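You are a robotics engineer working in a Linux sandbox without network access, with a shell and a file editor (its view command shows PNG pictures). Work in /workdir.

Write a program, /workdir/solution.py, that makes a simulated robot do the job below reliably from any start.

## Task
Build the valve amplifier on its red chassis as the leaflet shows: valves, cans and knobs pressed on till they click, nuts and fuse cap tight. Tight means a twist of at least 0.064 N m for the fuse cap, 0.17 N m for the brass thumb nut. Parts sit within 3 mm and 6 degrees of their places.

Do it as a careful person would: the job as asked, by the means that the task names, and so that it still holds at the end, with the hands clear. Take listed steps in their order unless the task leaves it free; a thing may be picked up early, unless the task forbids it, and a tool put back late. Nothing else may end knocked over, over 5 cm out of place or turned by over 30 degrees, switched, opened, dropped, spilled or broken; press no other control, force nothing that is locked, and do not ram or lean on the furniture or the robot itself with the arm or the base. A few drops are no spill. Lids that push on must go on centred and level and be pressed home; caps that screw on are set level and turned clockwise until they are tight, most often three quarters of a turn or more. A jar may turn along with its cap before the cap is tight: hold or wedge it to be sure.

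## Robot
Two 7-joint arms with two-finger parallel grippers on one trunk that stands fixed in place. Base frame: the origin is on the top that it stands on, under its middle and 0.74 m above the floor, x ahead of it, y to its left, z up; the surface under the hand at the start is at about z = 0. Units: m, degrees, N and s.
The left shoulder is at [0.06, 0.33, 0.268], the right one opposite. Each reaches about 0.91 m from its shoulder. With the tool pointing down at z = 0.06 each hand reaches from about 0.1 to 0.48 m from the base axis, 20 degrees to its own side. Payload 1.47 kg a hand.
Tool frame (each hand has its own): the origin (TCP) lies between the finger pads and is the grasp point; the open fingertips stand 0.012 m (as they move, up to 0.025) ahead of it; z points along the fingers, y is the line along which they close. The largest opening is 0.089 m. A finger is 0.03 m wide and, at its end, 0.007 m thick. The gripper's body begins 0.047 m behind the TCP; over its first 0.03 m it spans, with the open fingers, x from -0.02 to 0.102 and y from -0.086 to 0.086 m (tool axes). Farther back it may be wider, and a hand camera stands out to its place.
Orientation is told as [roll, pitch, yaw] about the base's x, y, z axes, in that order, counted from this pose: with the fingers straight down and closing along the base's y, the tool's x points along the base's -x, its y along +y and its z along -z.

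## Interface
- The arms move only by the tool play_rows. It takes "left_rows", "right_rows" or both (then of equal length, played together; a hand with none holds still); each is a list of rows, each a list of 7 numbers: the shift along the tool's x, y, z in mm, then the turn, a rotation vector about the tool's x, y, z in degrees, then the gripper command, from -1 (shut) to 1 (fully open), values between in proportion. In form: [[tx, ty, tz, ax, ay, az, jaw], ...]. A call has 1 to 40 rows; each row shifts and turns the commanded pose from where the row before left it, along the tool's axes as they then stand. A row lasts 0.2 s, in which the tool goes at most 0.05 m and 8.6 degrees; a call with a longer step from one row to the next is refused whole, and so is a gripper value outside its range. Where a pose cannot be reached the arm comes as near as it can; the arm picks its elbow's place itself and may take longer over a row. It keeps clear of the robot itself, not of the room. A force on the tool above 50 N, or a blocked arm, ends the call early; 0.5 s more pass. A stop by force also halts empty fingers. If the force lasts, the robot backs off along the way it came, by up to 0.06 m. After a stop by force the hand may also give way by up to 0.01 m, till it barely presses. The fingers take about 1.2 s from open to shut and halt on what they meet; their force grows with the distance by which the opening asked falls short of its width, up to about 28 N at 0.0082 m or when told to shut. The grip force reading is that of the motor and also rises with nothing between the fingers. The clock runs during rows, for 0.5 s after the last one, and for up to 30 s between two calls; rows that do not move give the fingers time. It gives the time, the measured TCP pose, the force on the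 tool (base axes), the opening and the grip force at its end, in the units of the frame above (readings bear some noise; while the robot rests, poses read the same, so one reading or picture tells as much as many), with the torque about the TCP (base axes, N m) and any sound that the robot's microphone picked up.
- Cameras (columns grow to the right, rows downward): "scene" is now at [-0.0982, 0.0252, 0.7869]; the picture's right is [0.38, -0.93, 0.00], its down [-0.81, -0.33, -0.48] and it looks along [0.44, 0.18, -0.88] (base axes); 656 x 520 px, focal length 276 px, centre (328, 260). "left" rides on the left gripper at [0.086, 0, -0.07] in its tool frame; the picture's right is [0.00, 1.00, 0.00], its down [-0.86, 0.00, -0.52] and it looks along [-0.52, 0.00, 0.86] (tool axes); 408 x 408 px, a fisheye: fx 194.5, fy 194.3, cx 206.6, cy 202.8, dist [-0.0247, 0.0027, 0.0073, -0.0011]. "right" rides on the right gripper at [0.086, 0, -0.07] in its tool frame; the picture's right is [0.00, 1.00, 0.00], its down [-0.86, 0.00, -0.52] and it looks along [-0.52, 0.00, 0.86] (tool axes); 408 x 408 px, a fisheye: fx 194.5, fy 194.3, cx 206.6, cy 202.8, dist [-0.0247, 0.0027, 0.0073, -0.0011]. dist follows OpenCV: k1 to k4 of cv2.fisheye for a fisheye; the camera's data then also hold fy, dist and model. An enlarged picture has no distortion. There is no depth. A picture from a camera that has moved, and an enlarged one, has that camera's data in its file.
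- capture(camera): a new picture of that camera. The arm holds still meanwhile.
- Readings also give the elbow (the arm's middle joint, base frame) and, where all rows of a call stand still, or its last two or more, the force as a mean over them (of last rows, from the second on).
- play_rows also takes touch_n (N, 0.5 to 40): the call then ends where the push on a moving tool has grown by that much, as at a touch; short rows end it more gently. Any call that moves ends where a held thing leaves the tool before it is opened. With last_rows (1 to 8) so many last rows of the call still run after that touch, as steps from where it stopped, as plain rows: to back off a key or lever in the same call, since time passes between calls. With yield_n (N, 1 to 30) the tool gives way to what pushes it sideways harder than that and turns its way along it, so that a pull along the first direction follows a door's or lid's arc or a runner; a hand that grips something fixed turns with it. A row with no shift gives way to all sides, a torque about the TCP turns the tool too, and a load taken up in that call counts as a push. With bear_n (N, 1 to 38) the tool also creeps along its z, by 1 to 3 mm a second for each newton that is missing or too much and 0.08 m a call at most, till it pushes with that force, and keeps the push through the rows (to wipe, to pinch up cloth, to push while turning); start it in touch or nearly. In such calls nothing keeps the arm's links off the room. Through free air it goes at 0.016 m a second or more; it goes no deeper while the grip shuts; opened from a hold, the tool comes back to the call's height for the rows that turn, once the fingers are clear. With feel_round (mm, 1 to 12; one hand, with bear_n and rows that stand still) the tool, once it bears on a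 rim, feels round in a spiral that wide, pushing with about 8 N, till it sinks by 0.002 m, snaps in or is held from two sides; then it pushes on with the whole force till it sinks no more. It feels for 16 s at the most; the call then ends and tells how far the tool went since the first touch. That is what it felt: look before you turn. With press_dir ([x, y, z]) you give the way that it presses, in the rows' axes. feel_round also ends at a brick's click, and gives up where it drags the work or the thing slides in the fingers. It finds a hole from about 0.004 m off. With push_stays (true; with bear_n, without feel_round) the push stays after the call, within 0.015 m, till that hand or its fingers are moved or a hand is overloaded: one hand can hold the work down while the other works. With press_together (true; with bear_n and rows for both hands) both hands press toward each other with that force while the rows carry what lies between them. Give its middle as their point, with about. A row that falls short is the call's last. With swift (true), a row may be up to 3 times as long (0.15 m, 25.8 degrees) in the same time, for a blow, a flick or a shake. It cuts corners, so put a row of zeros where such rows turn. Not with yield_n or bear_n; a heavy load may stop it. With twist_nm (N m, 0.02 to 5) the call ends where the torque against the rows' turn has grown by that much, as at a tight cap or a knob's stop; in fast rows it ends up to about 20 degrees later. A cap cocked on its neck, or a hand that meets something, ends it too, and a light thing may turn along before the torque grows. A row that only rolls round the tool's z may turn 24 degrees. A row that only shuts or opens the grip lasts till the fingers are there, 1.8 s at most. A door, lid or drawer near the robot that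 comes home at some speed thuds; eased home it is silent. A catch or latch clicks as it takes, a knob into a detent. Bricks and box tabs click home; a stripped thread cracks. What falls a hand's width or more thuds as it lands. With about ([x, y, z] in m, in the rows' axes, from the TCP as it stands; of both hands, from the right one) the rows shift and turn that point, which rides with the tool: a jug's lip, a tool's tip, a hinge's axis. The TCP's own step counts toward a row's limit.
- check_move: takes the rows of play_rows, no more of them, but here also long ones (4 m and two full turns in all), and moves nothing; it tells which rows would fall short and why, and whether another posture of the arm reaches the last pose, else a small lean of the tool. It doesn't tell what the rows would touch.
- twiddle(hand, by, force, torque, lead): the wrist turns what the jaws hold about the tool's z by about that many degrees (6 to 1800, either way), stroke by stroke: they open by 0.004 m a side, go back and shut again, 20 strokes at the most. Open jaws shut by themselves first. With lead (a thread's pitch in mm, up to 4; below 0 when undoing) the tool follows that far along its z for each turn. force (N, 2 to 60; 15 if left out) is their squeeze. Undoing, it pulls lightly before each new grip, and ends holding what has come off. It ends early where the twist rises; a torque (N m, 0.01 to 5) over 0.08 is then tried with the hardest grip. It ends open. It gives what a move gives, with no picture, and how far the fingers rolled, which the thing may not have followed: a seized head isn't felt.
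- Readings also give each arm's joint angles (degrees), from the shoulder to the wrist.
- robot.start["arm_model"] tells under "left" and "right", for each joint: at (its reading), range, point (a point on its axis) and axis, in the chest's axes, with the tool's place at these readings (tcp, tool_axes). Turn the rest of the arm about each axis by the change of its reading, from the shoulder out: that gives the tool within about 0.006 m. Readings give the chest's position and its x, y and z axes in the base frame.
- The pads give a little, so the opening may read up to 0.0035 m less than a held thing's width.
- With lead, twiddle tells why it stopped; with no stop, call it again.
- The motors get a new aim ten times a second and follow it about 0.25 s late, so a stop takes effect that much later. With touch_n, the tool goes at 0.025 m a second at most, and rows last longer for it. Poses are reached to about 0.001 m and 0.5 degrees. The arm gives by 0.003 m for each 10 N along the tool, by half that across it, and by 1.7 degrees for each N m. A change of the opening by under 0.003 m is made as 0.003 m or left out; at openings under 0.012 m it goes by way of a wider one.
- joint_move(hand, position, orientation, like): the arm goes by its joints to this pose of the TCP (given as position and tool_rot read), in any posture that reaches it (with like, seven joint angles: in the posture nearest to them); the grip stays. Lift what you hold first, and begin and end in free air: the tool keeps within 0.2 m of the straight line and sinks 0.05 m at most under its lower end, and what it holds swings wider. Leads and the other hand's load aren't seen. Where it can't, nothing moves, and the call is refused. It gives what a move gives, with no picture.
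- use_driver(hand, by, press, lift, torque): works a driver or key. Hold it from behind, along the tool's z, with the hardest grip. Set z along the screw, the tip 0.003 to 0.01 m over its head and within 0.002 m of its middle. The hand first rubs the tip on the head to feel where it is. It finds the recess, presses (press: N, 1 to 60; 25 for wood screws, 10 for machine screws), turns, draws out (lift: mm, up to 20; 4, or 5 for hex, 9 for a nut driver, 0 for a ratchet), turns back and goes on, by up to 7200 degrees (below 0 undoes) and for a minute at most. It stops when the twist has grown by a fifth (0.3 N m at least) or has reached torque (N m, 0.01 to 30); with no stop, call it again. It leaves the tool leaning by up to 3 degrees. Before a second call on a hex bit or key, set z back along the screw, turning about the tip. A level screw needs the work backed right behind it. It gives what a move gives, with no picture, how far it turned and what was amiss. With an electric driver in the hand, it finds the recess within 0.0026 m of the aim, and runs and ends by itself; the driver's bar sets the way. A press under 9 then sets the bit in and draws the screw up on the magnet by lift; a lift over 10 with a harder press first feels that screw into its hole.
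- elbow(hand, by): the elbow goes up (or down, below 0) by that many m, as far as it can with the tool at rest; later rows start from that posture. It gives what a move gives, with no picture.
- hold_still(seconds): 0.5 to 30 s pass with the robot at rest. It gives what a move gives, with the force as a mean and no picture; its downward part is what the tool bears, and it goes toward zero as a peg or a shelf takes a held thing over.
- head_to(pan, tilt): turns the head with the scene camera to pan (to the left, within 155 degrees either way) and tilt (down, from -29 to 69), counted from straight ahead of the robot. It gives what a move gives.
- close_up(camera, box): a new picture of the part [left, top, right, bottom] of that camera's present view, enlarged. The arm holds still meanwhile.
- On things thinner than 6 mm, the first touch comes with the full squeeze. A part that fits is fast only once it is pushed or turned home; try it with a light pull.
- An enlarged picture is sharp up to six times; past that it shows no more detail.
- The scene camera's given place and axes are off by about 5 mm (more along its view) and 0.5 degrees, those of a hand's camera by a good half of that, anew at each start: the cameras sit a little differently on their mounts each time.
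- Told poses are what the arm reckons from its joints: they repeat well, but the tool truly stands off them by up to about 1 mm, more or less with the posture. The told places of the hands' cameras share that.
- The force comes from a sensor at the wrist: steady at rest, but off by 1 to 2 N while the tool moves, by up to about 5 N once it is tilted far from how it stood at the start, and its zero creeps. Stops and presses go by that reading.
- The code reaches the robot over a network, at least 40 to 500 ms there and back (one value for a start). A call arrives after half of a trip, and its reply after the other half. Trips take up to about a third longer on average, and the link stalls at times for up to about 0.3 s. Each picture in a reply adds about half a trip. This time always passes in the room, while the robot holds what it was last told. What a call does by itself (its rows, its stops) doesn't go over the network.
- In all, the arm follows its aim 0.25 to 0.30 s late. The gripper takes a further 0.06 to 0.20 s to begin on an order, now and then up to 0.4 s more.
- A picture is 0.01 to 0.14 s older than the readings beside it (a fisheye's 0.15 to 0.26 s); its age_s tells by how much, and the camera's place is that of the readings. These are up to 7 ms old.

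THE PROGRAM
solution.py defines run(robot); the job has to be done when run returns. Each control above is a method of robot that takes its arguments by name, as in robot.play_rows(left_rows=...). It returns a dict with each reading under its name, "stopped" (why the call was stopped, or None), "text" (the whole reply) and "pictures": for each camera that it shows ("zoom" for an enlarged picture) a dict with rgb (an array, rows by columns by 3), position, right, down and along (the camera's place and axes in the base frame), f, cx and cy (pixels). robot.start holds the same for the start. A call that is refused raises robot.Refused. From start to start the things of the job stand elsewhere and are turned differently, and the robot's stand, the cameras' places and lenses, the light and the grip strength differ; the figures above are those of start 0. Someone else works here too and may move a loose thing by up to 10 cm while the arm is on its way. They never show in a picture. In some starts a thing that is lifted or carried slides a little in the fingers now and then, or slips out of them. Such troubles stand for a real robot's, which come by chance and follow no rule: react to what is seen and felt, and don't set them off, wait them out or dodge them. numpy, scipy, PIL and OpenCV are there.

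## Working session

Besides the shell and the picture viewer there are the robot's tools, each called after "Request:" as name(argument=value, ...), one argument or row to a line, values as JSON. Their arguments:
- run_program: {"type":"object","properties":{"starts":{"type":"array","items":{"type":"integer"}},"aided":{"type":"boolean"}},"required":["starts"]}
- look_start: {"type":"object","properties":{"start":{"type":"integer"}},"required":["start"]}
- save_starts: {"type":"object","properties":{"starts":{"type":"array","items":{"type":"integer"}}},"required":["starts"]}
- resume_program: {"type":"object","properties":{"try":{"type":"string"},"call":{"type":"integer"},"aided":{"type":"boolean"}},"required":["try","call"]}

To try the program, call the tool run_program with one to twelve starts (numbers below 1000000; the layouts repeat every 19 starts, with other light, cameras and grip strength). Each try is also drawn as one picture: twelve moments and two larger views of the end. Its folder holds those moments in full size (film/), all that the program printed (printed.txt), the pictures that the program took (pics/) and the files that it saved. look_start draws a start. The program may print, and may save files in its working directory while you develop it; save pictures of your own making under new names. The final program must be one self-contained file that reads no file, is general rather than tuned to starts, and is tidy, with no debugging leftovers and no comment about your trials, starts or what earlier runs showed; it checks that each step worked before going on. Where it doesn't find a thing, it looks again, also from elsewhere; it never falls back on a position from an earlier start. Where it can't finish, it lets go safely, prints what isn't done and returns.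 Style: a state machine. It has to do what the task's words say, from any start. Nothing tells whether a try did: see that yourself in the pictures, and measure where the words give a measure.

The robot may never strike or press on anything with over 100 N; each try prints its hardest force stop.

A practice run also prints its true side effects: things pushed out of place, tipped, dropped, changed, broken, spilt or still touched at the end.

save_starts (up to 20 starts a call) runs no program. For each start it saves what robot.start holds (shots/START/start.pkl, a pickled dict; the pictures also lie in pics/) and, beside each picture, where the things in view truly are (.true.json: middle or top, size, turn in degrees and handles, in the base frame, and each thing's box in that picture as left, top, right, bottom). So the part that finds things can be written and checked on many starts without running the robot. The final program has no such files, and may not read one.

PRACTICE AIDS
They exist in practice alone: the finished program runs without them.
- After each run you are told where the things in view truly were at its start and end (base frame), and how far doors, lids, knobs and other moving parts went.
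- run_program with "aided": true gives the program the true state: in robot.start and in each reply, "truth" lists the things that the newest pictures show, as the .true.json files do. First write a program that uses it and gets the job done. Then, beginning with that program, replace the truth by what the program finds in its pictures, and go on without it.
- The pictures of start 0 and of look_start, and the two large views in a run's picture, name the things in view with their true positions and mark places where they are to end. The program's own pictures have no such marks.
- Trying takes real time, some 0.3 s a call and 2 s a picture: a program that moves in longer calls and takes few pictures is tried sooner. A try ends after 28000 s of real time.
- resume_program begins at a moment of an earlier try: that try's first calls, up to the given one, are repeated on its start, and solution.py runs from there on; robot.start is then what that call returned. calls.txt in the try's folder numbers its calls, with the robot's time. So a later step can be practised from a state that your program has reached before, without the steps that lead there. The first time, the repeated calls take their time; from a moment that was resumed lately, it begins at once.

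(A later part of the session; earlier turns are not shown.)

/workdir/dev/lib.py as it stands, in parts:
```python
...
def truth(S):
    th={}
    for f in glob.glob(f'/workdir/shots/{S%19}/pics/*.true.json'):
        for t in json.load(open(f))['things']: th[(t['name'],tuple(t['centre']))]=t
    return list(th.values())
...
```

```bash
cd /workdir; cat dev/wrap.py dev/mk.sh dev/brief.sh dev/r1.py dev/lib.py; ls runs; cat dev/both.sh
```

```text
# ---- development wrapper
import pickle as _pk, time as _tm, traceback as _tb, sys as _sys
np.set_printoptions(precision=1,suppress=True,linewidth=250)
CFG={}
class _Stop(BaseException): pass
class _W:
    def __init__(s,robot):
        s._r=robot; s.start=robot.start; s.Refused=robot.Refused; s.n=0; s.f=open('log.txt','w'); s.t=0; s.rec=[]; s.truth=[]; s.tag=''; s.line=''; s.bad=0
    def note(s,*a): print(f'   [{s.n}]',*a,file=s.f,flush=True)
    def __getattr__(s,name):
        def f(**kw):
            try: r=getattr(s._r,name)(**kw)
            except s._r.Refused as e: s.note('REFUSED',name,e); raise
            s.n+=1
            hs=[h for h in('left','right') if h+'_rows' in kw or kw.get('hand')==h]
            a={k:(len(v) if k.endswith('rows') and not isinstance(v,int) else np.round(v,2).tolist() if not isinstance(v,(str,bool)) else v) for k,v in kw.items() if k!='box'}
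            ex=[l[:330].split('; the commanded')[0] for l in r['text'].split('\n') if not l.startswith(('left_','right_','time','chest','head pan','left joints','right joints'))]
            o=''
            if 'left_position' in r:
                s.t=r['time']
                for h in hs: o+=f" {h[0].upper()} {(np.array(r[h+'_position'])*1000).round(1).tolist()} {r[h+'_tool_rot']} F{r[h+'_ft_force']} T{r[h+'_wrist_torque']} w{r[h+'_grip_width']*1000:.1f}/{r[h+'_grip_force']} q{np.round(r[h+'_joint angles']).astype(int).tolist()}"
            if name=='close_up':
                s.truth=r.get('truth',[]); j=s.job; h=kw['camera']
                s.rec.append(dict(n=s.n,tag=s.tag,hand=h,pic=r['pictures']['zoom'],pose=j.rig.pose(h),opening=j.rig.opening(h),truth=s.truth,error=j.rig.cameras[h].error,wood=j.rig.cameras[h].wood,
                    hold=j.hold and (j.hold.kind.name,j.hold.centre,j.hold.axis,j.hold.width),part=j.part and (j.part.kind.name,j.part.centre,j.part.axis),step=j.to_do and j.to_do[0].name))
            for w in('leant','out of reach','thud','crack'):
                if w in r['text'] and name!='check_move': s.line+=f' !{w}@{s.n}'
            print(s.n,f'{s.t:.1f}',name,' '.join(f'{k}={v}' for k,v in a.items()),o.replace(', ',','),*(ex if name!='close_up' else []),file=s.f,flush=True)
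            if s.t>CFG.get('tmax',1500): raise _Stop()
            return r
        return f
_KEY={'rectifier':'rectifier','power valve':'power','small valve':'small','screening can':'screening can','fuse cap':'fuse cap','knob':'knob','thumb nut':'nut','fuse':'fuse','valve guard':'guard'}
def _true(part):
    T=[t for t in DEV.truth if _KEY[part.kind.name] in t['name'] and 'board' not in t['name'] and (part.kind is not FUSE or t['name']=='fuse')]
    if not T: return ''
    t=min(T,key=lambda t:np.linalg.norm(t['centre']-part.centre)); return f" err{(part.centre-t['centre'])*1e3} tilt {angle_between(part.axis,UP):.0f}/{t['tilt']}"
def _hs(h): return 'end' if abs(h.axis[1])>.5 else f'phi{np.degrees(np.arctan2(h.axis[0],-h.axis[2])):.0f}[{h.pad_span()[0]*1e3:.0f},{h.pad_span()[1]*1e3:.0f}]x{h.centre[0]*1e3:.0f}'
def _tag(name,after=None):
    f=getattr(Eyes,name)
    def w(self,*a,**k):
        old=DEV.tag; DEV.tag=name
        try: r=f(self,*a,**k)
        finally: DEV.tag=old
        if after: after(self,r,*a)
        return r
    setattr(Eyes,name,w)
def _ch(self,r,*a):
    c=self.bench.chassis; t=[t for t in DEV.truth if 'chassis' in t['name']]
    DEV.note('CHASSIS',f'{c.x*1e3:.1f} {c.y*1e3:.1f} {wrap(c.yaw):.2f}',t and (t[0]['centre'],t[0]['yaw']),[(h,k.error*[1e3,1e3,1e3,1,1,1]) for h,k in self.rig.cameras.items()] if len(a)==2 else '')
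_tag('inspect',lambda s,r,p: DEV.note('INSPECT',p.kind.name,p.centre*1e3,'->',r and f'{r.centre*1e3} {np.round(r.axis,2).tolist()} s{r.score:.2f}'+_true(r)))
_tag('check_hold',lambda s,r,h,hold: DEV.note('HOLD',_hs(hold),_true(hold.part(*s.rig.pose(h))),'->',_hs(r),_true(r.part(*s.rig.pose(h)))))
_tag('survey',lambda s,r,*a: DEV.note('SURVEY',[(p.kind.name,np.round(p.centre*1e3).astype(int).tolist(),round(float(p.score),2)) for p in s.bench.loose]))
for _n in('check_chassis','calibrate','find_chassis'): _tag(_n,_ch)
def _state(name):
    f=getattr(Job,name)
    def w(self):
        DEV.job=self; t=_tm.process_time(); n=len(self.to_do); DEV.note('==',name.upper(),self.to_do[0].name if self.to_do else '')
        try: nxt=f(self)
        except Setback as e:
            DEV.note('SETBACK',e); DEV.line+=f' X{name}@{DEV.n}'; DEV.bad+=1
            if DEV.bad>CFG.get('bad',99): print(e); raise _Stop()
            raise
        o=''
        if name in('pick','pass_over') and self.hold: o=f' {self.hand[0].upper()} {_hs(self.hold)}'; DEV.note(o)
        if name in('put_down','clear_way','search'): DEV.line+=' '+name
        DEV.note(f'cpu {_tm.process_time()-t:.1f}')
        if len(self.to_do)<n:
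            if DEV.line: print(f'{LEAFLET[15-n].name} t={DEV.t:.0f}{DEV.line}')
            DEV.line=''
        if name=='survey' and 'steps' in CFG:
            k=CFG['steps']; k=k(self) if callable(k) else k; self.to_do=[LEAFLET[i] for i in k]
        return nxt
    setattr(Job,name,w)
for _s in list(State)[:-1]: _state(_s.name.lower())
_run=run
def run(robot):
    global DEV
    DEV=_W(robot); t0=_tm.time()
    try: _run(DEV)
    except _Stop: print('dev stop')
    except Exception: print(_tb.format_exc()[-900:])
    print(f'end t={DEV.t:.0f} calls={DEV.n} real={_tm.time()-t0:.0f} cpu={_tm.process_time():.0f}',DEV.line)
    if CFG.get('rec',1): _pk.dump(DEV.rec,open('rec.pkl','wb'))
# usage: mk.sh 'CFG.update(...)'  -> dev build;  mk.sh final -> clean build
cd /workdir/dev
if [ "$1" = final ]; then cat src/*.py > ../solution.py; else (cat src/*.py wrap.py; echo "$1") > ../solution.py; fi
python -c "import ast;ast.parse(open('/workdir/solution.py').read())" && wc -l ../solution.py
# brief.sh RUN [from_call [to_call]] : the gist of a log
awk -v a=${2:-0} -v b=${3:-9999} '{n=$1; gsub(/[\[\]]/,"",n); if (n+0>=a && n+0<=b) print}' /workdir/runs/$1/log.txt | grep "INSPECT .*->\|HOLD\|SETBACK\|bear_n\|^   \[[0-9]*\]  [LR]\|stopped\|leant\|REFUSED\|heard" | sed 's/ -> phi.*//; s/play_rows [a-z]*_rows=//; s/press_dir=\[[^]]*\]//; s/ q\[[^]]*\]//; s/stopped in row \([0-9]*\) ([a-z]* hand):/STOP\1/; s/it sank and bears again.*/sank/; s/the [a-z]* tool went since the first touch//' | cut -c1-230
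# usage: r1.py run:n,n,n run:n ... -> sheet of recorded pictures
from lib import *
import cv2
ims=[]
for a in sys.argv[1:]:
    run,ns=a.split(':'); rec={r['n']:r for r in pickle.load(open(glob.glob(f'/workdir/runs/{run}/rec.pkl')[0],'rb'))}
    if ns.isalpha() or '_' in ns: ns=[n for n,r in rec.items() if r['tag']==ns]
    else: ns=map(int,ns.split(','))
    for n in ns:
        im=cv2.resize(rec[n]['pic']['rgb'],(300,300),interpolation=cv2.INTER_AREA); cv2.putText(im,f'{run[-3:]}:{n}',(2,12),0,.45,(255,0,255),1,cv2.LINE_AA); ims.append(im)
sheet(ims)
import glob,pickle,json,sys,os,time
import numpy as np
def build(ns):
    src=''.join(open(f).read() for f in sorted(glob.glob('/workdir/dev/src/*.py')))
    open('/tmp/_sol.py','w').write(src)
    exec(compile(src,'/tmp/_sol.py','exec'),ns)
def logpath(S):
    return sorted(glob.glob(f'/workdir/runs/01[567]_start{S}/log.pkl'))[-1]
def loadlog(S): return pickle.load(open(logpath(S),'rb'))
def truth(S):
    th={}
    for f in glob.glob(f'/workdir/shots/{S%19}/pics/*.true.json'):
        for t in json.load(open(f))['things']: th[(t['name'],tuple(t['centre']))]=t
    return list(th.values())
REG={'right':(0.25,-0.12),'left':(0.29,0.50)}
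def survey_views(S,h,ns,step=0.0007):
    cal=pickle.load(open('/workdir/dev/cal.pkl','rb')); log=loadlog(S)
    return [ns['View']([l[2] for l in log if l[0]==f'sur{k}' and l[1]==h],cam(cal[S][1][h]),np.r_[REG[h],0],0.22,step) for k in(0,1)]
def kind_of(name,ns):
    for k,v in {'rectifier':'RECTIFIER','power':'POWER_VALVE','small valve':'SMALL_VALVE','screening':'CAN','cap':'CAP','knob':'KNOB','nut':'NUT','guard':'GUARD','fuse':'FUSE'}.items():
        if k in name and 'board' not in name: return ns[v]
def draw(view,part,ns,px=180,half=None,gain=1,text=''):
    import cv2
    k=part.kind; half=half or (k.length/2+0.012)
    c=view.pixels(part.centre); s=half/view.step*1.08; M=np.array([[0,-1,0],[-1,0,0]],float)*0
    sc=px/(2*s); M=np.array([[-sc,0,px/2+c[0]*sc],[0,-sc,px/2+c[1]*sc]])
    im=cv2.warpAffine(np.clip(view.colours*gain,0,255).astype(np.uint8),M,(px,px),flags=cv2.INTER_CUBIC)
    tw=ns['unit'](view.eye-part.centre); F,a=k.showing(part.axis[None],tw[None]); F=F[0]; a=[c[0] for c in a] if hasattr(k,'profile') else a
    for p,o in zip(view.pixels(a[0]@F.T+part.centre),a[2]):
        q=M@np.r_[p,1]; cv2.circle(im,(int(round(q[0]*16)),int(round(q[1]*16))),12,(255,0,0) if o else (0,255,0),-1,cv2.LINE_AA,4)
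    cv2.putText(im,text,(1,10),0,0.36,(255,0,255),1,cv2.LINE_AA)
    return im
def sheet(ims,name='m',width=1800):
    from PIL import Image
    n=width//ims[0].shape[1]//2*2; ims=list(ims)
    while len(ims)%n: ims.append(ims[0]*0)
    Image.fromarray(np.vstack([np.hstack(ims[i:i+n]) for i in range(0,len(ims),n)])).save(f'/workdir/pics/{name}.png')

def cam(e,wood=(5.05,.43,0)):
    import types
    return types.SimpleNamespace(error=e,wood=np.array(wood))

def startof(S): return pickle.load(open(f'/workdir/shots/{S%19}/start.pkl','rb'))
def arms(S,ns):
    st=startof(S); return [ns['Arm'](st['arm_model'][h],st['chest position'],st['chest axes']) for h in('left','right')]
class FakeRobot:
    class Refused(Exception): pass
    def __init__(s,S): s.start=startof(S)
def world(S,ns):
    rig=ns['Rig'](FakeRobot(S)); b=ns['Bench'](rig.arms.values()); d=pickle.load(open(f'/workdir/dev/bench{S}.pkl','rb'))
    K={k.name:k for k in ns.values() if isinstance(k,(ns['Round'],ns['Plate']))}; P=ns['Part']
    b.chassis=ns['Chassis'](*d['chassis']); b.leaflet=ns['Solid'](**d['leaflet']); b.cloth=d['cloth'] and ns['Solid'](**d['cloth'])
    b.boards={K[n]:P(K[n],c,a) for n,c,a in d['boards']}; b.loose=[P(K[n],c,a,s) for n,c,a,s in d['loose']]+b.in_stands(ns['FUSE'])
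    return rig,b,ns['Mover'](rig,b)
002_start0
003_start0
004_start5
005_start5
006_start0
006_start10
006_start2
006_start3
006_start5
006_start8
007_start5
009_start24
009_start43
009_start5
009_start62
010_start24
010_start43
010_start5
010_start62
011_start24
011_start43
011_start5
011_start62
012_start24
012_start43
012_start5
012_start62
013_start5
014_start100
014_start101
015_start100
015_start101
015_start102
015_start103
016_start101
016_start104
016_start105
016_start106
016_start107
016_start108
016_start109
016_start110
017_start111
017_start112
017_start113
017_start114
017_start115
017_start116
017_start117
017_start118
018_start100
018_start101
018_start102
018_start114
019_start103
019_start104
019_start105
019_start114
export OMP_NUM_THREADS=1 OPENBLAS_NUM_THREADS=1; python $1 $(seq 100 109) > /tmp/a.txt 2>/tmp/a.err & python $1 $(seq 110 118) > /tmp/b.txt 2>/tmp/b.err; wait; cat /tmp/a.txt /tmp/b.txt; grep -hv '^T ' /tmp/a.err /tmp/b.err | tail
```

```bash
cd /workdir; cat dev/sim.py; for r in 018_start100 018_start101 018_start102 018_start114 019_start103 019_start104 019_start105 019_start114; do echo == $r; grep -h "HOLD" runs/$r/log.txt | cut -c1-170; done
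```

```text
from lib import *
build(globals()); G=globals()
cv2.setNumThreads(1)
np.set_printoptions(precision=1,suppress=True,linewidth=200)
V=os.environ.get('V')
def hs(h): return 'end' if abs(h.axis[1])>.5 else f'phi{np.degrees(np.arctan2(h.axis[0],-h.axis[2])):.0f}[{h.pad_span()[0]*1e3:.0f},{h.pad_span()[1]*1e3:.0f}]'
class Kin(FakeRobot):
    def __init__(s,S):
        s.start=startof(S); s.r={k:v for k,v in s.start.items() if k not in('pictures','arm_model')}; s.t=0; s.n=0; s.turned=0; s.bad=[]
    def run(s,kw):
        out={}
        for h in OTHER:
            if h+'_rows' in kw:
                p,R=s.job.rig.pose(h); P=[]
                for r in kw[h+'_rows']:
                    p=p+R@np.array(r[:3])*MM; R=R@rotation(r[3:6]); P.append((p,R))
                out[h]=P,s.job.rig.arms[h].solve(*stacked(P))
        return out
    def check_move(s,**kw):
        s.t+=.3; return {'text':'fall short' if any(v[1][1].min()<-25 for v in s.run(kw).values()) else 'ok'}
    def play_rows(s,**kw):
        r=s.r=dict(s.r); r['text']=''; r['stopped']=None; j=s.job; s.n+=1
        for h,(P,(q,e)) in s.run(kw).items():
            rows=np.array(kw[h+'_rows']); k=3 if kw.get('swift') else 1
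            assert len(rows)<=40 and np.linalg.norm(rows[:,:3],axis=1).max()<=50*k+1e-6, rows
            roll=np.abs(rows[:,:5]).max(1)==0
            assert (np.linalg.norm(rows[:,3:6],axis=1)<=np.where(roll,max(24,8.6*k),8.6*k)).all(), rows
            p,R=P[-1]; dt=.2*len(rows)
            if 'touch_n' in kw: dt=max(dt,np.linalg.norm(rows[:,:3],axis=1).sum()/25)
            if 'feel_round' in kw: p=p-j.above_seat()*UP; r['text']='heard: snap'; dt=6; s.turned=0
            if 'twist_nm' in kw:
                s.turned+=rows[:,5].sum(); s.angle=rows[:,5].sum()
                if s.turned>(1800 if j.planner.step.kind is NUT else 280): r['stopped']='torque'
            r[h+'_position']=p; r[h+'_tool_rot']=Rotation.from_matrix(R*[-1,1,-1]).as_euler('xyz',degrees=True); r[h+'_joint angles']=q[-1]
            w=(rows[-1,6]+1)/2*FULL_OPENING
            if w==0:
                f=sys._getframe()
                while f.f_code.co_name not in('pick','pass_over','tighten') and f.f_back: f=f.f_back
                w=r[h+'_grip_width'] if r[h+'_grip_force']>5 else f.f_locals['width'] if f.f_code.co_name=='tighten' else f.f_locals['hold'].width
                r[h+'_grip_force']=28
            else: r[h+'_grip_force']=0
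            r[h+'_grip_width']=w
        s.t+=dt+.8; return r
def view(self,hand,middle,half,on_deck=False): return None
Eyes.view=view
def inspect(self,part):
    half=part.kind.length/2+.025
    across_arm = bearing(part.centre - self.rig.arms[nearer_hand(part.centre)].foot) + 90
    azimuth = bearing(part.axis) if abs(part.axis[2]) < 0.8 and part.kind is not GUARD else across_arm
    self.views(part.centre, min(half, 0.15), azimuth, 28, max(0.22, 2 * half))
    if abs(part.axis[2])>.975: part.axis=UP*np.sign(part.axis[2])
    return part
Eyes.inspect=inspect
Eyes.check_chassis=lambda self,hand: self.mover.look_at(hand, self.dial_marks(), self.bench.chassis.yaw - 90, 12, 0.26)
Eyes.check_hold=lambda self,hand,hold: hold
for name in [s.name.lower() for s in State][:-1]:
    def w(self,f=getattr(Job,name),name=name):
        t=time.time(); n=len(self.to_do); nxt=f(self); o=''
        if name=='pick' and self.hold: o=f' {self.hand[0].upper()} {hs(self.hold)} lean{angle_between(self.rig.pose(self.hand)[1][:,2],-UP):.0f}'
        if name=='pass_over': o=f' {hs(self.hold)}'
        if name=='tighten': o=f' {self.hand[0].upper()} {self.rig.robot.angle:.0f}'
        if name=='fit': o=f' lean{angle_between(self.rig.pose(self.hand)[1][:,2],-UP):.0f}'
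        if name in('pick','pass_over','fit','put_down','clear_way','tighten','recover','search'): self.line+=f' {name}{o} |'
        if len(self.to_do)<n:
            if V or any(x in self.line for x in('put_down','clear','recover')) or ('fit lean0' not in self.line): print(S,LEAFLET[15-n].name,self.line,f't={self.rig.robot.t:.0f} cpu={time.time()-self.t0:.0f}',flush=True)
            self.line=''
        return nxt
    setattr(Job,name,w)
_route=Mover.route
def route(self,hand,goal,beside=()):
    r=_route(self,hand,goal,beside)
    if r is None and os.environ.get('D'):
        start=self.rig.pose(hand); points=self.skin(hand); solids=[*self.bench.solids(),*beside]
        def who(P):
            g=np.array([gaps(points,*stacked(P),[s],.02) for s in solids]); k,i=np.unravel_index(g.argmin(),g.shape); return f'{g.min()*1e3:.0f}@{P[i][0]*1e3} by {solids[k].centre*1e3}'
        print('  ROUTE',hand,start[0]*1e3,f'{bearing(start[1][:,0]):.0f}','->',goal[0]*1e3,f'{bearing(goal[1][:,0]):.0f}','other',self.rig.pose(OTHER[hand])[0]*1e3)
        for height in (.175,.29):
            a,b=self.raised(hand,start,points,height),self.raised(hand,goal,points,height); ac=self.sweep(hand,a,b)
            print('    ',height,self.rig.arms[hand].solve(*stacked([a,b]))[1],ac and who([q for a_,b_ in itertools.pairwise([a,*ac]) for q in line(a_,b_,.02,7)]),'| up',who(line(start,a,.015,8)),'| down',who(line(b,goal,.015,8)))
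    return r
Mover.route=route
for S in map(int,sys.argv[1:]):
    rb=Kin(S); job=rb.job=Job(rb); b=world(S,G)[1]; job.bench.__dict__.update(b.__dict__); job.line=''; job.t0=time.time()
    job.survey=lambda: State.CHOOSE; job.surveyed=True; job.search=lambda: State.DONE
    K=int(os.environ.get('K',0)); job.to_do=job.to_do[K:]; job.bench.fitted=list(LEAFLET[:K])
    for st in LEAFLET[:K]: job.bench.loose.remove(max((p for p in job.bench.loose if p.kind is st.kind),key=lambda p:p.score))
    job.run(); print(S,f't={rb.t:.0f} calls={rb.n} cpu={time.time()-job.t0:.0f}',job.line,flush=True)
== 018_start100
   [63] HOLD phi-105[-41,-2]x-17  err[ 0.9 -1.8 -0.8] tilt 45/47 -> phi-105[-41,-2]x-17  err[ 0.9 -1.8 -0.8] tilt 45/47
   [75] HOLD phi-0[8,45]x1  err[ 0.8  1.8 -1.7] tilt 0/2 -> phi-0[8,45]x1  err[ 0.8  1.8 -1.7] tilt 0/2
   [96] HOLD phi0[-3,34]x0  err[ 0.  -0.2 -1. ] tilt 0/1 -> phi0[-3,34]x0  err[ 0.  -0.2 -1. ] tilt 0/1
   [117] HOLD phi-0[1,38]x-0  err[0.2 0.3 0.4] tilt 0/1 -> phi-0[1,38]x-0  err[0.2 0.3 0.4] tilt 0/1
   [137] HOLD phi-90[-23,7]x-8  err[-0.1 -0.2 -0.5] tilt 45/44 -> phi-90[-23,7]x-8  err[-0.1 -0.2 -0.5] tilt 45/44
   [149] HOLD phi0[11,48]x-1  err[-0.7  0.  -0.1] tilt 0/0 -> phi0[11,48]x-1  err[-0.7  0.  -0.1] tilt 0/0
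   [169] HOLD phi-90[-37,-7]x-22  err[-0.6 -2.2 -0.2] tilt 45/43 -> phi-90[-37,-7]x-22  err[-0.6 -2.2 -0.2] tilt 45/43
== 018_start101
   [64] HOLD phi90[-32,-2]x17  err[ 0.   0.3 -0.3] tilt 45/43 -> phi90[-32,-2]x17  err[ 0.   0.3 -0.3] tilt 45/43
   [76] HOLD phi0[7,44]x-0  err[ 0.1 -0.1 -0.4] tilt 0/2 -> phi0[7,44]x-0  err[ 0.1 -0.1 -0.4] tilt 0/2
   [96] HOLD phi-120[-55,-10]x-22  err[0.3 0.2 1.7] tilt 70/73 -> phi-120[-55,-10]x-22  err[0.3 0.2 1.7] tilt 70/73
   [108] HOLD phi0[11,48]x0  err[0.3 0.7 4.9] tilt 0/1 -> phi0[11,48]x0  err[0.3 0.7 4.9] tilt 0/1
   [129] HOLD phi-0[1,38]x0  err[ 0.4 -0.   0.1] tilt 0/0 -> phi-0[1,38]x0  err[ 0.4 -0.   0.1] tilt 0/0
   [168] HOLD phi-90[-36,-6]x-21  err[-0.1  0.7  1.1] tilt 45/50 -> phi-90[-36,-6]x-21  err[-0.1  0.7  1.1] tilt 45/50
   [180] HOLD phi0[2,39]x0  err[0.1 0.5 1.2] tilt 0/4 -> phi0[2,39]x0  err[0.1 0.5 1.2] tilt 0/4
== 018_start102
   [62] HOLD phi-90[-28,2]x-13  err[-0.2  0.  -1.5] tilt 45/46 -> phi-90[-28,2]x-13  err[-0.2  0.  -1.5] tilt 45/46
   [74] HOLD phi0[8,45]x0  err[ 0.1  0.5 -0.5] tilt 0/1 -> phi0[8,45]x0  err[ 0.1  0.5 -0.5] tilt 0/1
   [94] HOLD phi-90[-33,-3]x-18  err[-0.2  0.3 -0.5] tilt 45/46 -> phi-90[-33,-3]x-18  err[-0.2  0.3 -0.5] tilt 45/46
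   [106] HOLD phi-0[6,43]x0  err[-1.   0.6  0.4] tilt 0/1 -> phi-0[6,43]x0  err[-1.   0.6  0.4] tilt 0/1
   [126] HOLD phi-105[-32,6]x-9  err[-0.5  0.  -0.5] tilt 45/46 -> phi-105[-32,6]x-9  err[-0.5  0.  -0.5] tilt 45/46
   [138] HOLD phi0[12,49]x0  err[-0.7  0.5 -0.7] tilt 0/1 -> phi0[12,49]x0  err[-0.7  0.5 -0.7] tilt 0/1
   [174] HOLD phi-90[-37,-7]x-22  err[-0.1 -1.1 -0.3] tilt 45/45 -> phi-90[-37,-7]x-22  err[-0.1 -1.1 -0.3] tilt 45/45
   [186] HOLD phi0[2,39]x-0  err[0.2 0.5 1.3] tilt 0/0 -> phi0[2,39]x-0  err[0.2 0.5 1.3] tilt 0/0
== 018_start114
   [63] HOLD phi90[-32,-2]x17  err[-0.1 -0.3 -0.3] tilt 45/44 -> phi90[-32,-2]x17  err[-0.1 -0.3 -0.3] tilt 45/44
   [75] HOLD phi-0[7,44]x0  err[-0.6 -0.4 -0.6] tilt 0/1 -> phi-0[7,44]x0  err[-0.6 -0.4 -0.6] tilt 0/1
   [95] HOLD phi180[-47,-9]x0  err[0.4 3.  0.5] tilt 90/90 -> phi180[-47,-9]x0  err[0.4 3.  0.5] tilt 90/90
   [107] HOLD phi-0[1,38]x0  err[0.8 0.5 2.9] tilt 0/180 -> phi-0[1,38]x0  err[0.8 0.5 2.9] tilt 0/180
   [117] HOLD phi-0[1,38]x0  err[0.7 0.4 1.8] tilt 0/180 -> phi-0[1,38]x0  err[0.7 0.4 1.8] tilt 0/180
   [127] HOLD phi-0[1,38]x0  err[0.2 0.3 2.5] tilt 0/179 -> phi-0[1,38]x0  err[0.2 0.3 2.5] tilt 0/179
   [137] HOLD phi-0[1,38]x0  err[0.4 0.2 2. ] tilt 0/179 -> phi-0[1,38]x0  err[0.4 0.2 2. ] tilt 0/179
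== 019_start103
   [62] HOLD phi90[-36,-6]x21  err[ 0.3 -1.   0.8] tilt 46/46 -> phi90[-36,-6]x21  err[ 0.3 -1.   0.8] tilt 46/46
   [74] HOLD phi0[2,39]x0  err[0.5 0.4 0.8] tilt 0/1 -> phi0[2,39]x0  err[0.5 0.4 0.8] tilt 0/1
   [94] HOLD phi-90[-14,17]x1  err[-0.3 -1.4  1.3] tilt 45/45 -> phi-90[-14,17]x1  err[-0.3 -1.4  1.3] tilt 45/45
   [106] HOLD phi0[22,59]x1  err[0.1 0.1 1.9] tilt 0/0 -> phi0[22,59]x1  err[0.1 0.1 1.9] tilt 0/0
   [127] HOLD phi90[-15,15]x0  err[ 0.4  0.5 -1.4] tilt 90/1 -> phi90[-15,15]x0  err[ 0.4  0.5 -1.4] tilt 90/1
   [148] HOLD phi0[-4,33]x1  err[ 0.5 -0.7 -0.1] tilt 0/0 -> phi0[-4,33]x1  err[ 0.5 -0.7 -0.1] tilt 0/0
   [200] HOLD phi-15[0,44]x1  err[-1.1  2.7 -0.4] tilt 0/10 -> phi-15[0,44]x1  err[-1.1  2.7 -0.4] tilt 0/10
   [242] HOLD phi-90[-36,-6]x-21  err[ 0.  -0.  -0.1] tilt 45/44 -> phi-90[-36,-6]x-21  err[ 0.  -0.  -0.1] tilt 45/44
   [254] HOLD phi-30[-0,47]x6  err[0.5 0.3 0.3] tilt 1/1 -> phi-30[-0,47]x6  err[0.5 0.3 0.3] tilt 1/1
== 019_start104
   [63] HOLD phi-90[-36,-6]x-21  err[ 0.4 -0.7 -0. ] tilt 45/46 -> phi-90[-36,-6]x-21  err[ 0.4 -0.7 -0. ] tilt 45/46
   [75] HOLD phi0[2,39]x-1  err[ 0.4 -0.4 -0.3] tilt 0/1 -> phi0[2,39]x-1  err[ 0.4 -0.4 -0.3] tilt 0/1
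   [95] HOLD phi-90[-33,-3]x-18  err[0.2 1.  0.3] tilt 45/45 -> phi-90[-33,-3]x-18  err[0.2 1.  0.3] tilt 45/45
   [107] HOLD phi0[6,43]x-0  err[ 0.3  0.  -0.3] tilt 0/0 -> phi0[6,43]x-0  err[ 0.3  0.  -0.3] tilt 0/0
   [128] HOLD phi90[-34,-4]x19  err[ 0.2 -1.5 -3.3] tilt 90/1 -> phi90[-34,-4]x19  err[ 0.2 -1.5 -3.3] tilt 90/1
   [149] HOLD phi-0[-4,33]x0  err[0.1 0.3 0.1] tilt 0/0 -> phi-0[-4,33]x0  err[0.1 0.3 0.1] tilt 0/0
   [204] HOLD phi-0[4,41]x-0  err[-1.  -0.1  0.2] tilt 0/10 -> phi-0[4,41]x-0  err[-1.  -0.1  0.2] tilt 0/10
   [214] HOLD phi-0[4,41]x-0  err[-1.  -0.1 -1. ] tilt 0/14 -> phi-0[4,41]x-0  err[-1.  -0.1 -1. ] tilt 0/14
   [234] HOLD phi-90[-32,-2]x-17  err[-0.7 -0.4 -0.3] tilt 45/46 -> phi-90[-32,-2]x-17  err[-0.7 -0.4 -0.3] tilt 45/46
   [246] HOLD phi0[4,41]x0  err[ 0.3  0.4 -5.2] tilt 0/1 -> phi0[4,41]x0  err[ 0.3  0.4 -5.2] tilt 0/1
   [255] HOLD phi0[4,41]x0  err[ 1.  -0.1 -4.8] tilt 0/5 -> phi0[4,41]x0  err[ 1.  -0.1 -4.8] tilt 0/5
   [264] HOLD phi0[4,41]x0  err[ 1.5  0.4 -4.3] tilt 0/5 -> phi0[4,41]x0  err[ 1.5  0.4 -4.3] tilt 0/5
== 019_start105
   [79] HOLD phi90[-31,-1]x16  err[-0.2 -1.8  0.7] tilt 45/44 -> phi90[-31,-1]x16  err[-0.2 -1.8  0.7] tilt 45/44
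   [91] HOLD phi0[2,39]x0  err[-0.   0.   2.1] tilt 0/1 -> phi0[2,39]x0  err[-0.   0.   2.1] tilt 0/1
   [111] HOLD phi90[-28,2]x13  err[-0.1 -0.1  0.3] tilt 45/45 -> phi90[-28,2]x13  err[-0.1 -0.1  0.3] tilt 45/45
   [123] HOLD phi-0[11,48]x0  err[-0.8 -0.4  1.5] tilt 0/1 -> phi-0[11,48]x0  err[-0.8 -0.4  1.5] tilt 0/1
   [145] HOLD phi90[-15,15]x0  err[ 0.8 -0.1 -2. ] tilt 90/1 -> phi90[-15,15]x0  err[ 0.8 -0.1 -2. ] tilt 90/1
   [168] HOLD phi0[-4,33]x-0  err[ 0.9 -0.2 -0.9] tilt 0/0 -> phi0[-4,33]x-0  err[ 0.9 -0.2 -0.9] tilt 0/0
   [217] HOLD phi-45[1,49]x11  err[ 0.1 -1.1 -0.9] tilt 0/1 -> phi-45[1,49]x11  err[ 0.1 -1.1 -0.9] tilt 0/1
   [237] HOLD phi-90[-36,-5]x-21  err[ 0.6 -1.5 -0.7] tilt 45/43 -> phi-90[-36,-5]x-21  err[ 0.6 -1.5 -0.7] tilt 45/43
   [249] HOLD phi-45[-1,46]x8  err[-0.3  0.4 -1.5] tilt 0/2 -> phi-45[-1,46]x8  err[-0.3  0.4 -1.5] tilt 0/2
== 019_start114
   [63] HOLD phi-90[-36,-6]x-21  err[-0.2 -1.3  1. ] tilt 45/44 -> phi-90[-36,-6]x-21  err[-0.2 -1.3  1. ] tilt 45/44
   [75] HOLD phi0[2,39]x-0  err[0.  0.5 2.1] tilt 1/1 -> phi0[2,39]x-0  err[0.  0.5 2.1] tilt 1/1
   [95] HOLD phi-90[-24,6]x-9  err[-0.4  0.5 -0.1] tilt 45/45 -> phi-90[-24,6]x-9  err[-0.4  0.5 -0.1] tilt 45/45
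   [107] HOLD phi0[11,48]x0  err[ 0.6 -0.3 -0. ] tilt 0/0 -> phi0[11,48]x0  err[ 0.6 -0.3 -0. ] tilt 0/0
```

```bash
cd /workdir/dev; python r1.py 019_start103:check_hold 019_start104:check_hold 018_start101:96,108,168
```

```text
(no output)
```

View /workdir/pics/m.png

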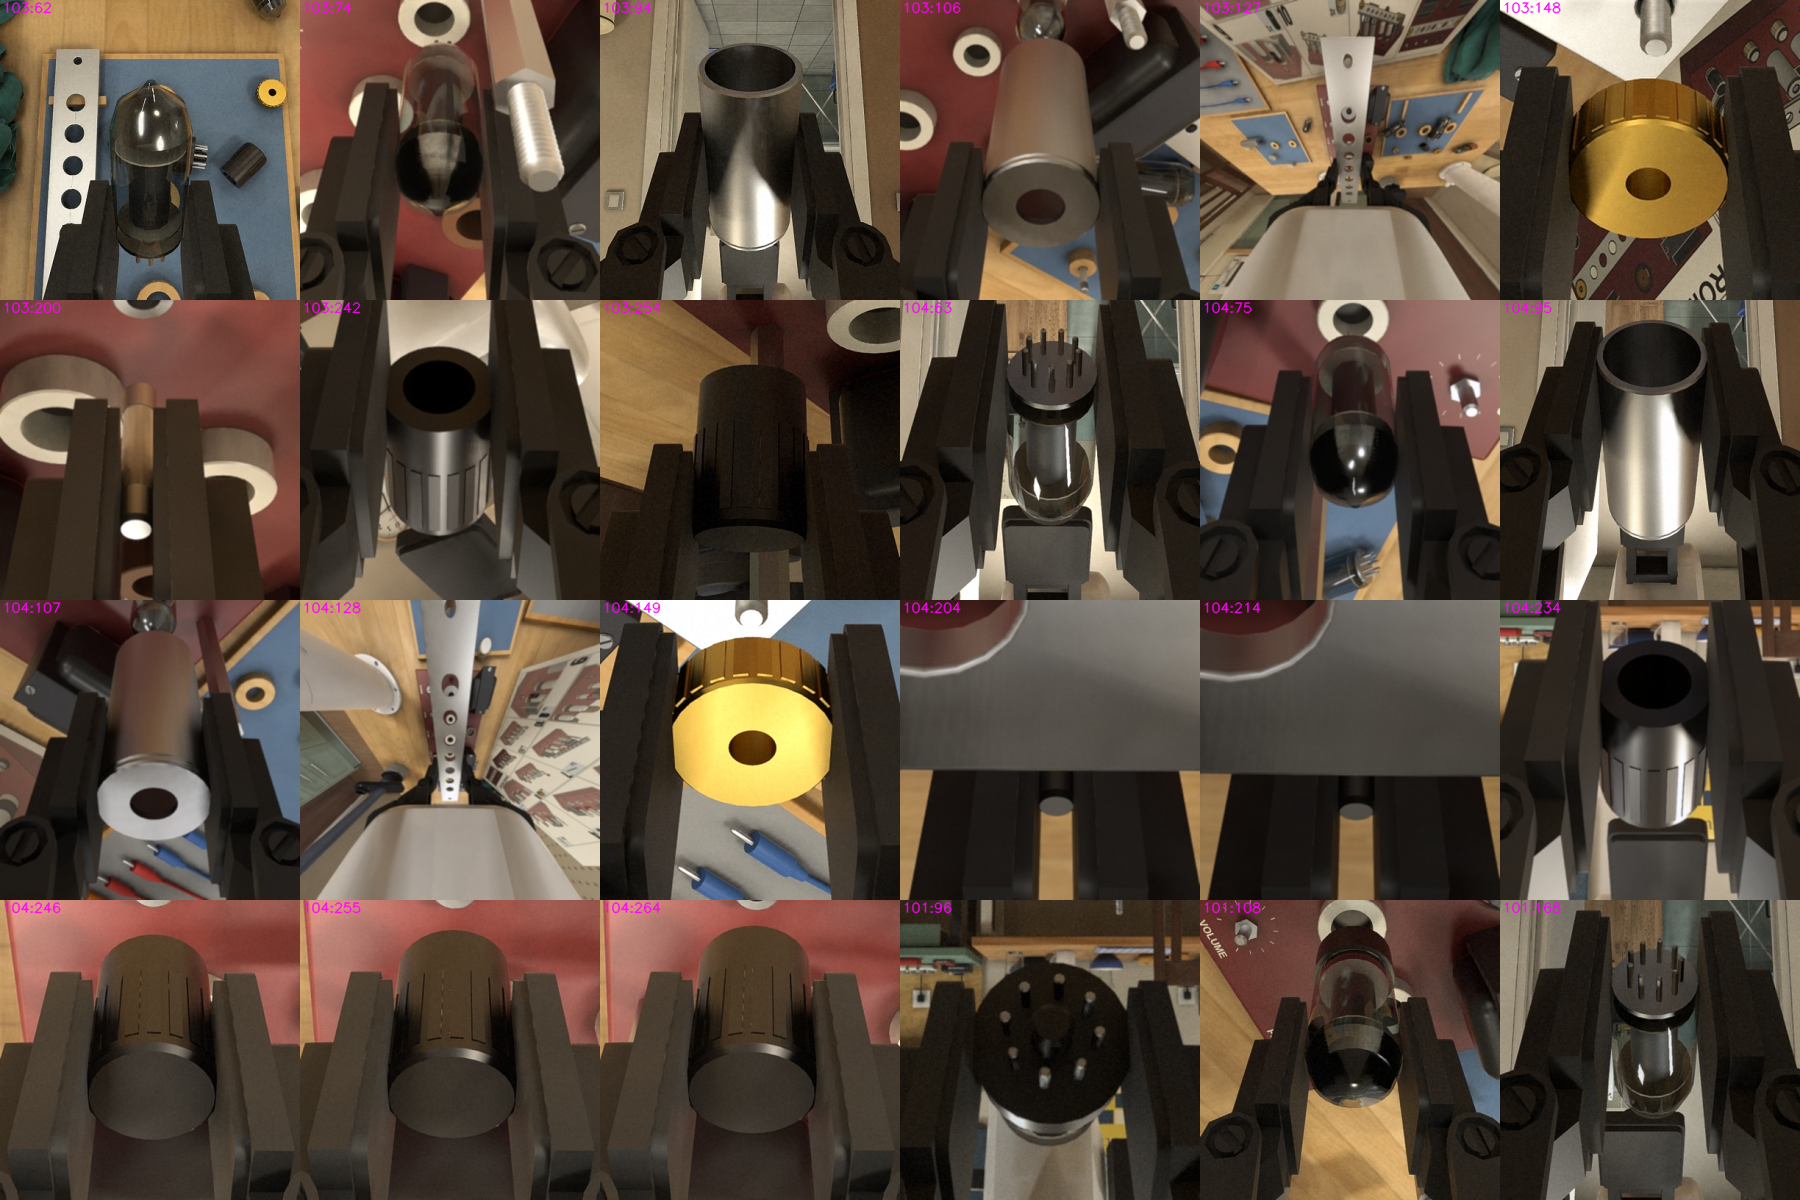

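```bash
cd /workdir; sed -n '/== TIGHTEN/,/== CHOOSE/p' runs/019_start104/log.txt | sed 's/ q\[[^]]*\]//; s/play_rows //' | cut -c1-250 | tail -22; ls runs/019_start104; grep -i "fuse" runs/019_start104/log.txt | grep INSPECT | cut -c1-200
```

```text
   [272] == RECOVER fuse cap
273 464.5 left_rows=1  L [199.9,147.0,100.6] [0.2,-0.3,20.3] F[-0.5,0.0,-0.3] T[-0.01,-0.07,-0.03] w8.1/0.1
274 465.8 left_rows=3  L [199.3,147.3,160.9] [0.1,-0.3,20.3] F[-0.3,-0.1,-0.3] T[0.0,-0.05,-0.03] w8.1/0.0
   [274] cpu 0.0
   [274] == CHOOSE fuse cap
   [274] == TIGHTEN fuse cap
275 465.8 check_move left_rows=18  every row is in reach
276 468.1 left_rows=7 swift=True  L [200.0,145.8,122.7] [0.0,0.3,19.7] F[-0.4,0.1,-0.3] T[-0.03,-0.06,-0.03] w32.9/0.1
277 469.6 left_rows=1 touch_n=4  L [200.2,146.9,100.9] [0.1,-0.2,20.2] F[-0.3,0.1,-0.4] T[-0.03,-0.05,-0.03] w32.9/0.0
278 471.0 left_rows=1  L [200.2,146.9,100.9] [0.1,-0.2,20.2] F[-0.2,-0.1,-0.3] T[0.0,-0.04,-0.03] w0.0/22.4
   [278] SETBACK the fingers did not close on the part as they should
   [278] == RECOVER fuse cap
279 472.0 left_rows=1  L [200.2,146.9,100.9] [0.1,-0.2,20.2] F[-0.3,0.1,-0.2] T[-0.03,-0.05,-0.02] w8.1/0.1
280 473.1 left_rows=2  L [200.0,147.2,160.7] [-0.3,-0.2,20.2] F[-0.3,-0.2,-0.1] T[0.02,-0.03,-0.02] w8.1/0.1
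   [280] cpu 0.0
   [280] == CHOOSE fuse cap
   [280] == TIGHTEN fuse cap
281 473.1 check_move left_rows=18  every row is in reach
282 475.3 left_rows=7 swift=True  L [200.2,147.3,123.1] [0.3,-0.1,20.2] F[-0.4,0.0,-0.4] T[-0.01,-0.06,-0.02] w32.9/0.1
283 476.8 left_rows=1 touch_n=4  L [199.6,146.5,101.5] [-0.3,0.4,19.8] F[-0.3,-0.1,-0.2] T[0.0,-0.05,-0.02] w32.9/0.0
284 478.3 left_rows=1  L [199.6,146.5,101.3] [-0.3,0.4,19.8] F[-0.4,-0.1,0.0] T[0.01,-0.07,-0.02] w0.0/22.6
   [284] SETBACK the fingers did not close on the part as they should
calls.txt
film
film.png
log.txt
pics
printed.txt
rec.pkl
solution.py
   [184] == INSPECT fuse
   [190] INSPECT fuse [229.8  10.   25. ] -> [231.    9.7  25.3] [-0.15, 0.08, 0.99] s0.86 err[ 1.  -0.3  0.3] tilt 9/0
   [218] == INSPECT fuse cap
   [224] INSPECT fuse cap [217.5 -91.3  20.2] -> [217.7 -90.9  20.6] [-0.02, -1.0, 0.04] s1.38 err[0.7 1.1 0.6] tilt 88/88
```

```bash
cd /workdir/dev; python - <<'E'
from lib import *
for S in range(19):
    T=truth(S)
    print(S,[(t['name'][:12],t['centre'][2],t['tilt']) for t in T if t['name']=='fuse'],[(t['tilt']) for t in T if 'valve' in t['name'] and 'board' not in t['name'] and 'guard' not in t['name']], [(t['name'][:4],t['tilt']) for t in T if any(k in t['name'] for k in('knob','nut','cap')) and 'board' not in t['name']])
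print([t for t in truth(0) if t['name']=='fuse'])
E
```

```text
0 [('fuse', 0.025, 0)] [90, 0, 90, 0, 92] [('crea', 180), ('crea', 86), ('crea', 0), ('fuse', 90), ('bras', 21), ('bras', 0)]
1 [('fuse', 0.025, 0)] [90, 0, 90, 91, 92] [('crea', 0), ('crea', 0), ('crea', 0), ('fuse', 0), ('bras', 0), ('bras', 0)]
2 [('fuse', 0.025, 0)] [90, 104, 90, 91, 92] [('crea', 0), ('crea', 0), ('crea', 0), ('fuse', 90), ('bras', 0), ('bras', 0)]
3 [('fuse', 0.025, 0)] [90, 0, 90, 103, 108] [('crea', 0), ('crea', 0), ('crea', 0), ('fuse', 90), ('bras', 0), ('bras', 21)]
4 [('fuse', 0.025, 0)] [90, 91, 90, 0, 92] [('crea', 90), ('crea', 0), ('crea', 0), ('fuse', 90), ('bras', 24), ('bras', 0)]
5 [('fuse', 0.025, 0)] [90, 0, 90, 0, 92] [('crea', 0), ('crea', 30), ('crea', 0), ('fuse', 90), ('bras', 0), ('bras', 0)]
6 [] [90, 91, 90, 0, 92] [('crea', 0), ('crea', 0), ('crea', 180), ('fuse', 88), ('bras', 0), ('bras', 0)]
7 [('fuse', 0.025, 0)] [90, 91, 90, 91, 92] [('crea', 180), ('crea', 0), ('crea', 0), ('fuse', 90), ('bras', 0), ('bras', 90)]
8 [('fuse', 0.025, 0)] [90, 91, 90, 91, 92] [('crea', 0), ('crea', 0), ('crea', 31), ('fuse', 88), ('bras', 0), ('bras', 40)]
9 [('fuse', 0.025, 0)] [90, 0, 90, 91, 92] [('crea', 30), ('crea', 0), ('crea', 0), ('fuse', 88), ('bras', 0), ('bras', 0)]
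10 [('fuse', 0.025, 0)] [90, 0, 90, 91, 92] [('crea', 180), ('crea', 0), ('crea', 0), ('fuse', 88), ('bras', 0), ('bras', 50)]
11 [('fuse', 0.025, 0)] [90, 91, 90, 0, 0] [('crea', 0), ('crea', 0), ('crea', 0), ('fuse', 90), ('bras', 42), ('bras', 0)]
12 [('fuse', 0.025, 0)] [90, 91, 90, 91, 92] [('crea', 0), ('crea', 0), ('crea', 0), ('fuse', 0), ('bras', 0), ('bras', 0)]
13 [('fuse', 0.025, 0)] [90, 0, 90, 91, 92] [('crea', 0), ('crea', 0), ('crea', 0), ('fuse', 88), ('bras', 0), ('bras', 0)]
14 [('fuse', 0.025, 0)] [90, 0, 90, 91, 92] [('crea', 29), ('crea', 0), ('crea', 0), ('fuse', 90), ('bras', 0), ('bras', 0)]
15 [('fuse', 0.025, 0)] [90, 91, 90, 0, 92] [('crea', 0), ('crea', 0), ('crea', 0), ('fuse', 88), ('bras', 20), ('bras', 90)]
16 [('fuse', 0.025, 0)] [90, 0, 90, 91, 92] [('crea', 0), ('crea', 180), ('crea', 0), ('fuse', 90), ('bras', 90), ('bras', 90)]
17 [] [90, 0, 90, 0, 92] [('crea', 0), ('crea', 0), ('crea', 0), ('fuse', 0), ('bras', 0), ('bras', 0)]
18 [('fuse', 0.025, 0)] [90, 91, 90, 0, 102] [('crea', 0), ('crea', 0), ('crea', 0), ('fuse', 88), ('bras', 90), ('bras', 49)]
[{'name': 'fuse', 'centre': [0.23, 0.01, 0.025], 'size': [0.006, 0.006, 0.032], 'yaw': -90.0, 'tilt': 0, 'foot_top_z': [0.009, 0.041], 'box': [22, 103, 30, 111]}]
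```

```bash
cd /workdir; sed -n '/== TIGHTEN first nut/,/== CHOOSE/p' runs/019_start103/log.txt | sed 's/ q\[[^]]*\]//; s/play_rows //; s/press_dir=\[[^]]*\]//' | cut -c1-230 | sed -n '2,9p;24,40p'; sed -n '/== FIT fuse$/,/== CHOOSE/p' runs/019_start103/log.txt | sed 's/ q\[[^]]*\]//; s/play_rows //; s/press_dir=\[[^]]*\]//' | cut -c1-330 | tail -9;  sed -n '/== FIT fuse$/,/== CHOOSE/p' runs/019_start105/log.txt | sed 's/ q\[[^]]*\]//; s/play_rows //; s/press_dir=\[[^]]*\]//' | cut -c1-330 | tail -7
```

```text
153 242.2 check_move left_rows=40  every row is in reach
154 243.7 left_rows=2 swift=True  L [427.9,180.7,198.1] [0.0,0.0,-54.9] F[0.0,-0.2,0.4] T[0.01,-0.01,0.02] w34.3/0.0
155 245.3 left_rows=1 touch_n=4  L [428.3,181.0,177.7] [0.0,0.0,-54.9] F[0.3,0.0,0.4] T[-0.01,0.03,0.02] w34.3/0.1
156 246.7 left_rows=1  L [429.1,180.8,177.7] [0.1,-0.1,-54.9] F[1.5,1.1,0.6] T[0.01,-0.03,0.02] w24.5/27.5
157 251.9 left_rows=22 bear_n=4  twist_nm=0.25  L [429.2,180.2,176.8] [0.1,-0.1,44.9] F[0.0,-0.3,3.7] T[0.02,-0.02,0.03] w24.5/27.7
158 256.2 left_rows=13  L [429.0,180.5,174.8] [-0.1,0.1,-54.9] F[0.1,-0.2,0.5] T[0.02,0.0,0.01] w34.3/0.0
159 257.8 left_rows=1  L [429.2,180.8,174.6] [-0.1,0.1,-54.8] F[0.6,0.4,0.7] T[0.05,-0.03,0.0] w23.5/27.8
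160 262.9 left_rows=22 bear_n=4  twist_nm=0.25  L [429.3,180.5,173.8] [-0.2,-0.2,45.3] F[0.9,2.2,3.9] T[0.06,0.01,0.03] w22.4/27.1
175 320.8 left_rows=22 bear_n=4  twist_nm=0.25  L [428.8,180.1,166.1] [-0.1,0.0,45.0] F[1.1,-1.6,3.6] T[0.03,0.01,0.04] w22.8/27.4
176 324.5 left_rows=13  L [428.6,180.8,165.6] [0.0,0.2,-54.6] F[0.3,0.4,3.6] T[0.01,-0.03,-0.02] w33.7/0.6
177 326.1 left_rows=1  L [429.4,180.7,166.1] [0.0,0.0,-54.9] F[2.3,0.8,3.3] T[0.0,0.01,-0.01] w24.1/26.1
178 331.3 left_rows=22 bear_n=4  twist_nm=0.25  L [429.3,180.2,166.1] [-0.1,0.1,45.2] F[0.3,-0.2,4.4] T[-0.01,-0.01,0.04] w23.5/25.7
179 335.0 left_rows=13  L [428.7,179.9,165.6] [0.0,0.2,-55.5] F[0.3,-1.4,3.5] T[-0.04,-0.01,0.02] w34.7/0.1
180 336.6 left_rows=1  L [429.1,181.0,166.1] [0.0,0.0,-54.9] F[1.1,1.3,3.9] T[-0.02,-0.02,0.01] w24.5/28.0
181 340.2 left_rows=22 bear_n=4  twist_nm=0.25  L [428.5,180.6,166.2] [0.0,0.0,174.5] F[4.8,-1.2,-4.7] T[0.04,-0.18,-0.1] w22.4/27.6 stopped in row 13 (left hand): the torque grew by the amount asked
182 341.6 left_rows=1  L [428.5,180.6,166.1] [0.0,0.0,175.0] F[-0.2,0.0,0.4] T[0.0,-0.05,0.02] w33.7/0.0
183 342.7 left_rows=2  L [428.8,180.5,206.1] [0.0,0.1,175.1] F[0.2,0.1,0.3] T[-0.01,0.01,0.01] w33.7/0.0
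   [183] cpu 0.3
   [183] == CHOOSE fuse
199 364.4 right_rows=5 swift=True  R [223.7,262.3,124.0] [0.0,-14.9,-60.2] F[0.7,0.5,-0.1] T[-0.09,0.11,-0.04] w6.1/27.7
200 364.4 close_up camera=right 
   [200] HOLD phi-15[0,44]x1  err[-1.1  2.7 -0.4] tilt 0/10 -> phi-15[0,44]x1  err[-1.1  2.7 -0.4] tilt 0/10
201 366.1 right_rows=1 touch_n=4  R [225.3,261.6,106.2] [0.0,-15.0,-59.9] F[0.8,0.8,0.3] T[-0.12,0.11,-0.05] w6.1/26.9
202 375.1 right_rows=3 bear_n=8  feel_round=3  R [231.0,261.4,87.7] [-0.2,-15.7,-59.5] F[0.5,0.2,0.4] T[-0.11,0.07,-0.04] w6.1/27.7 the right tool went since the first touch: [0.0059, -0.0007, -0.0158] stopped in row 3 (right hand): it sank and bears again, or is held from two sides
203 376.5 right_rows=1  R [231.0,261.5,87.7] [-0.1,-15.7,-59.5] F[0.6,0.5,-0.1] T[-0.09,0.09,-0.04] w16.0/0.1
204 377.6 right_rows=2  R [231.8,260.9,137.9] [-0.1,-15.6,-59.5] F[0.6,0.3,-0.1] T[-0.06,0.1,-0.03] w16.0/0.1
   [204] cpu 0.3
   [204] == CHOOSE fuse cap
   [217] HOLD phi-45[1,49]x11  err[ 0.1 -1.1 -0.9] tilt 0/1 -> phi-45[1,49]x11  err[ 0.1 -1.1 -0.9] tilt 0/1
218 389.5 left_rows=1 touch_n=4  L [188.2,245.3,107.5] [-0.2,-45.1,-109.7] F[0.0,-0.3,-0.3] T[0.03,0.02,-0.02] w6.4/27.5
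219 396.6 left_rows=3 bear_n=8  feel_round=3  L [185.9,243.0,89.6] [0.8,-45.9,-110.3] F[-0.1,-0.4,0.4] T[-0.03,0.02,-0.02] w6.4/27.4 the left tool went since the first touch: [-0.0022, -0.0027, -0.0146] stopped in row 3 (left hand): it sank and bears again, or is held from two sides
220 397.9 left_rows=1  L [185.9,243.0,89.6] [0.8,-45.9,-110.3] F[0.1,-0.3,-0.4] T[0.0,0.03,-0.04] w15.9/0.1
221 399.0 left_rows=2  L [185.4,242.6,139.4] [0.8,-45.8,-110.2] F[-0.3,-0.1,-0.7] T[-0.03,0.0,0.0] w15.9/0.1
   [221] cpu 0.4
   [221] == CHOOSE fuse cap
```

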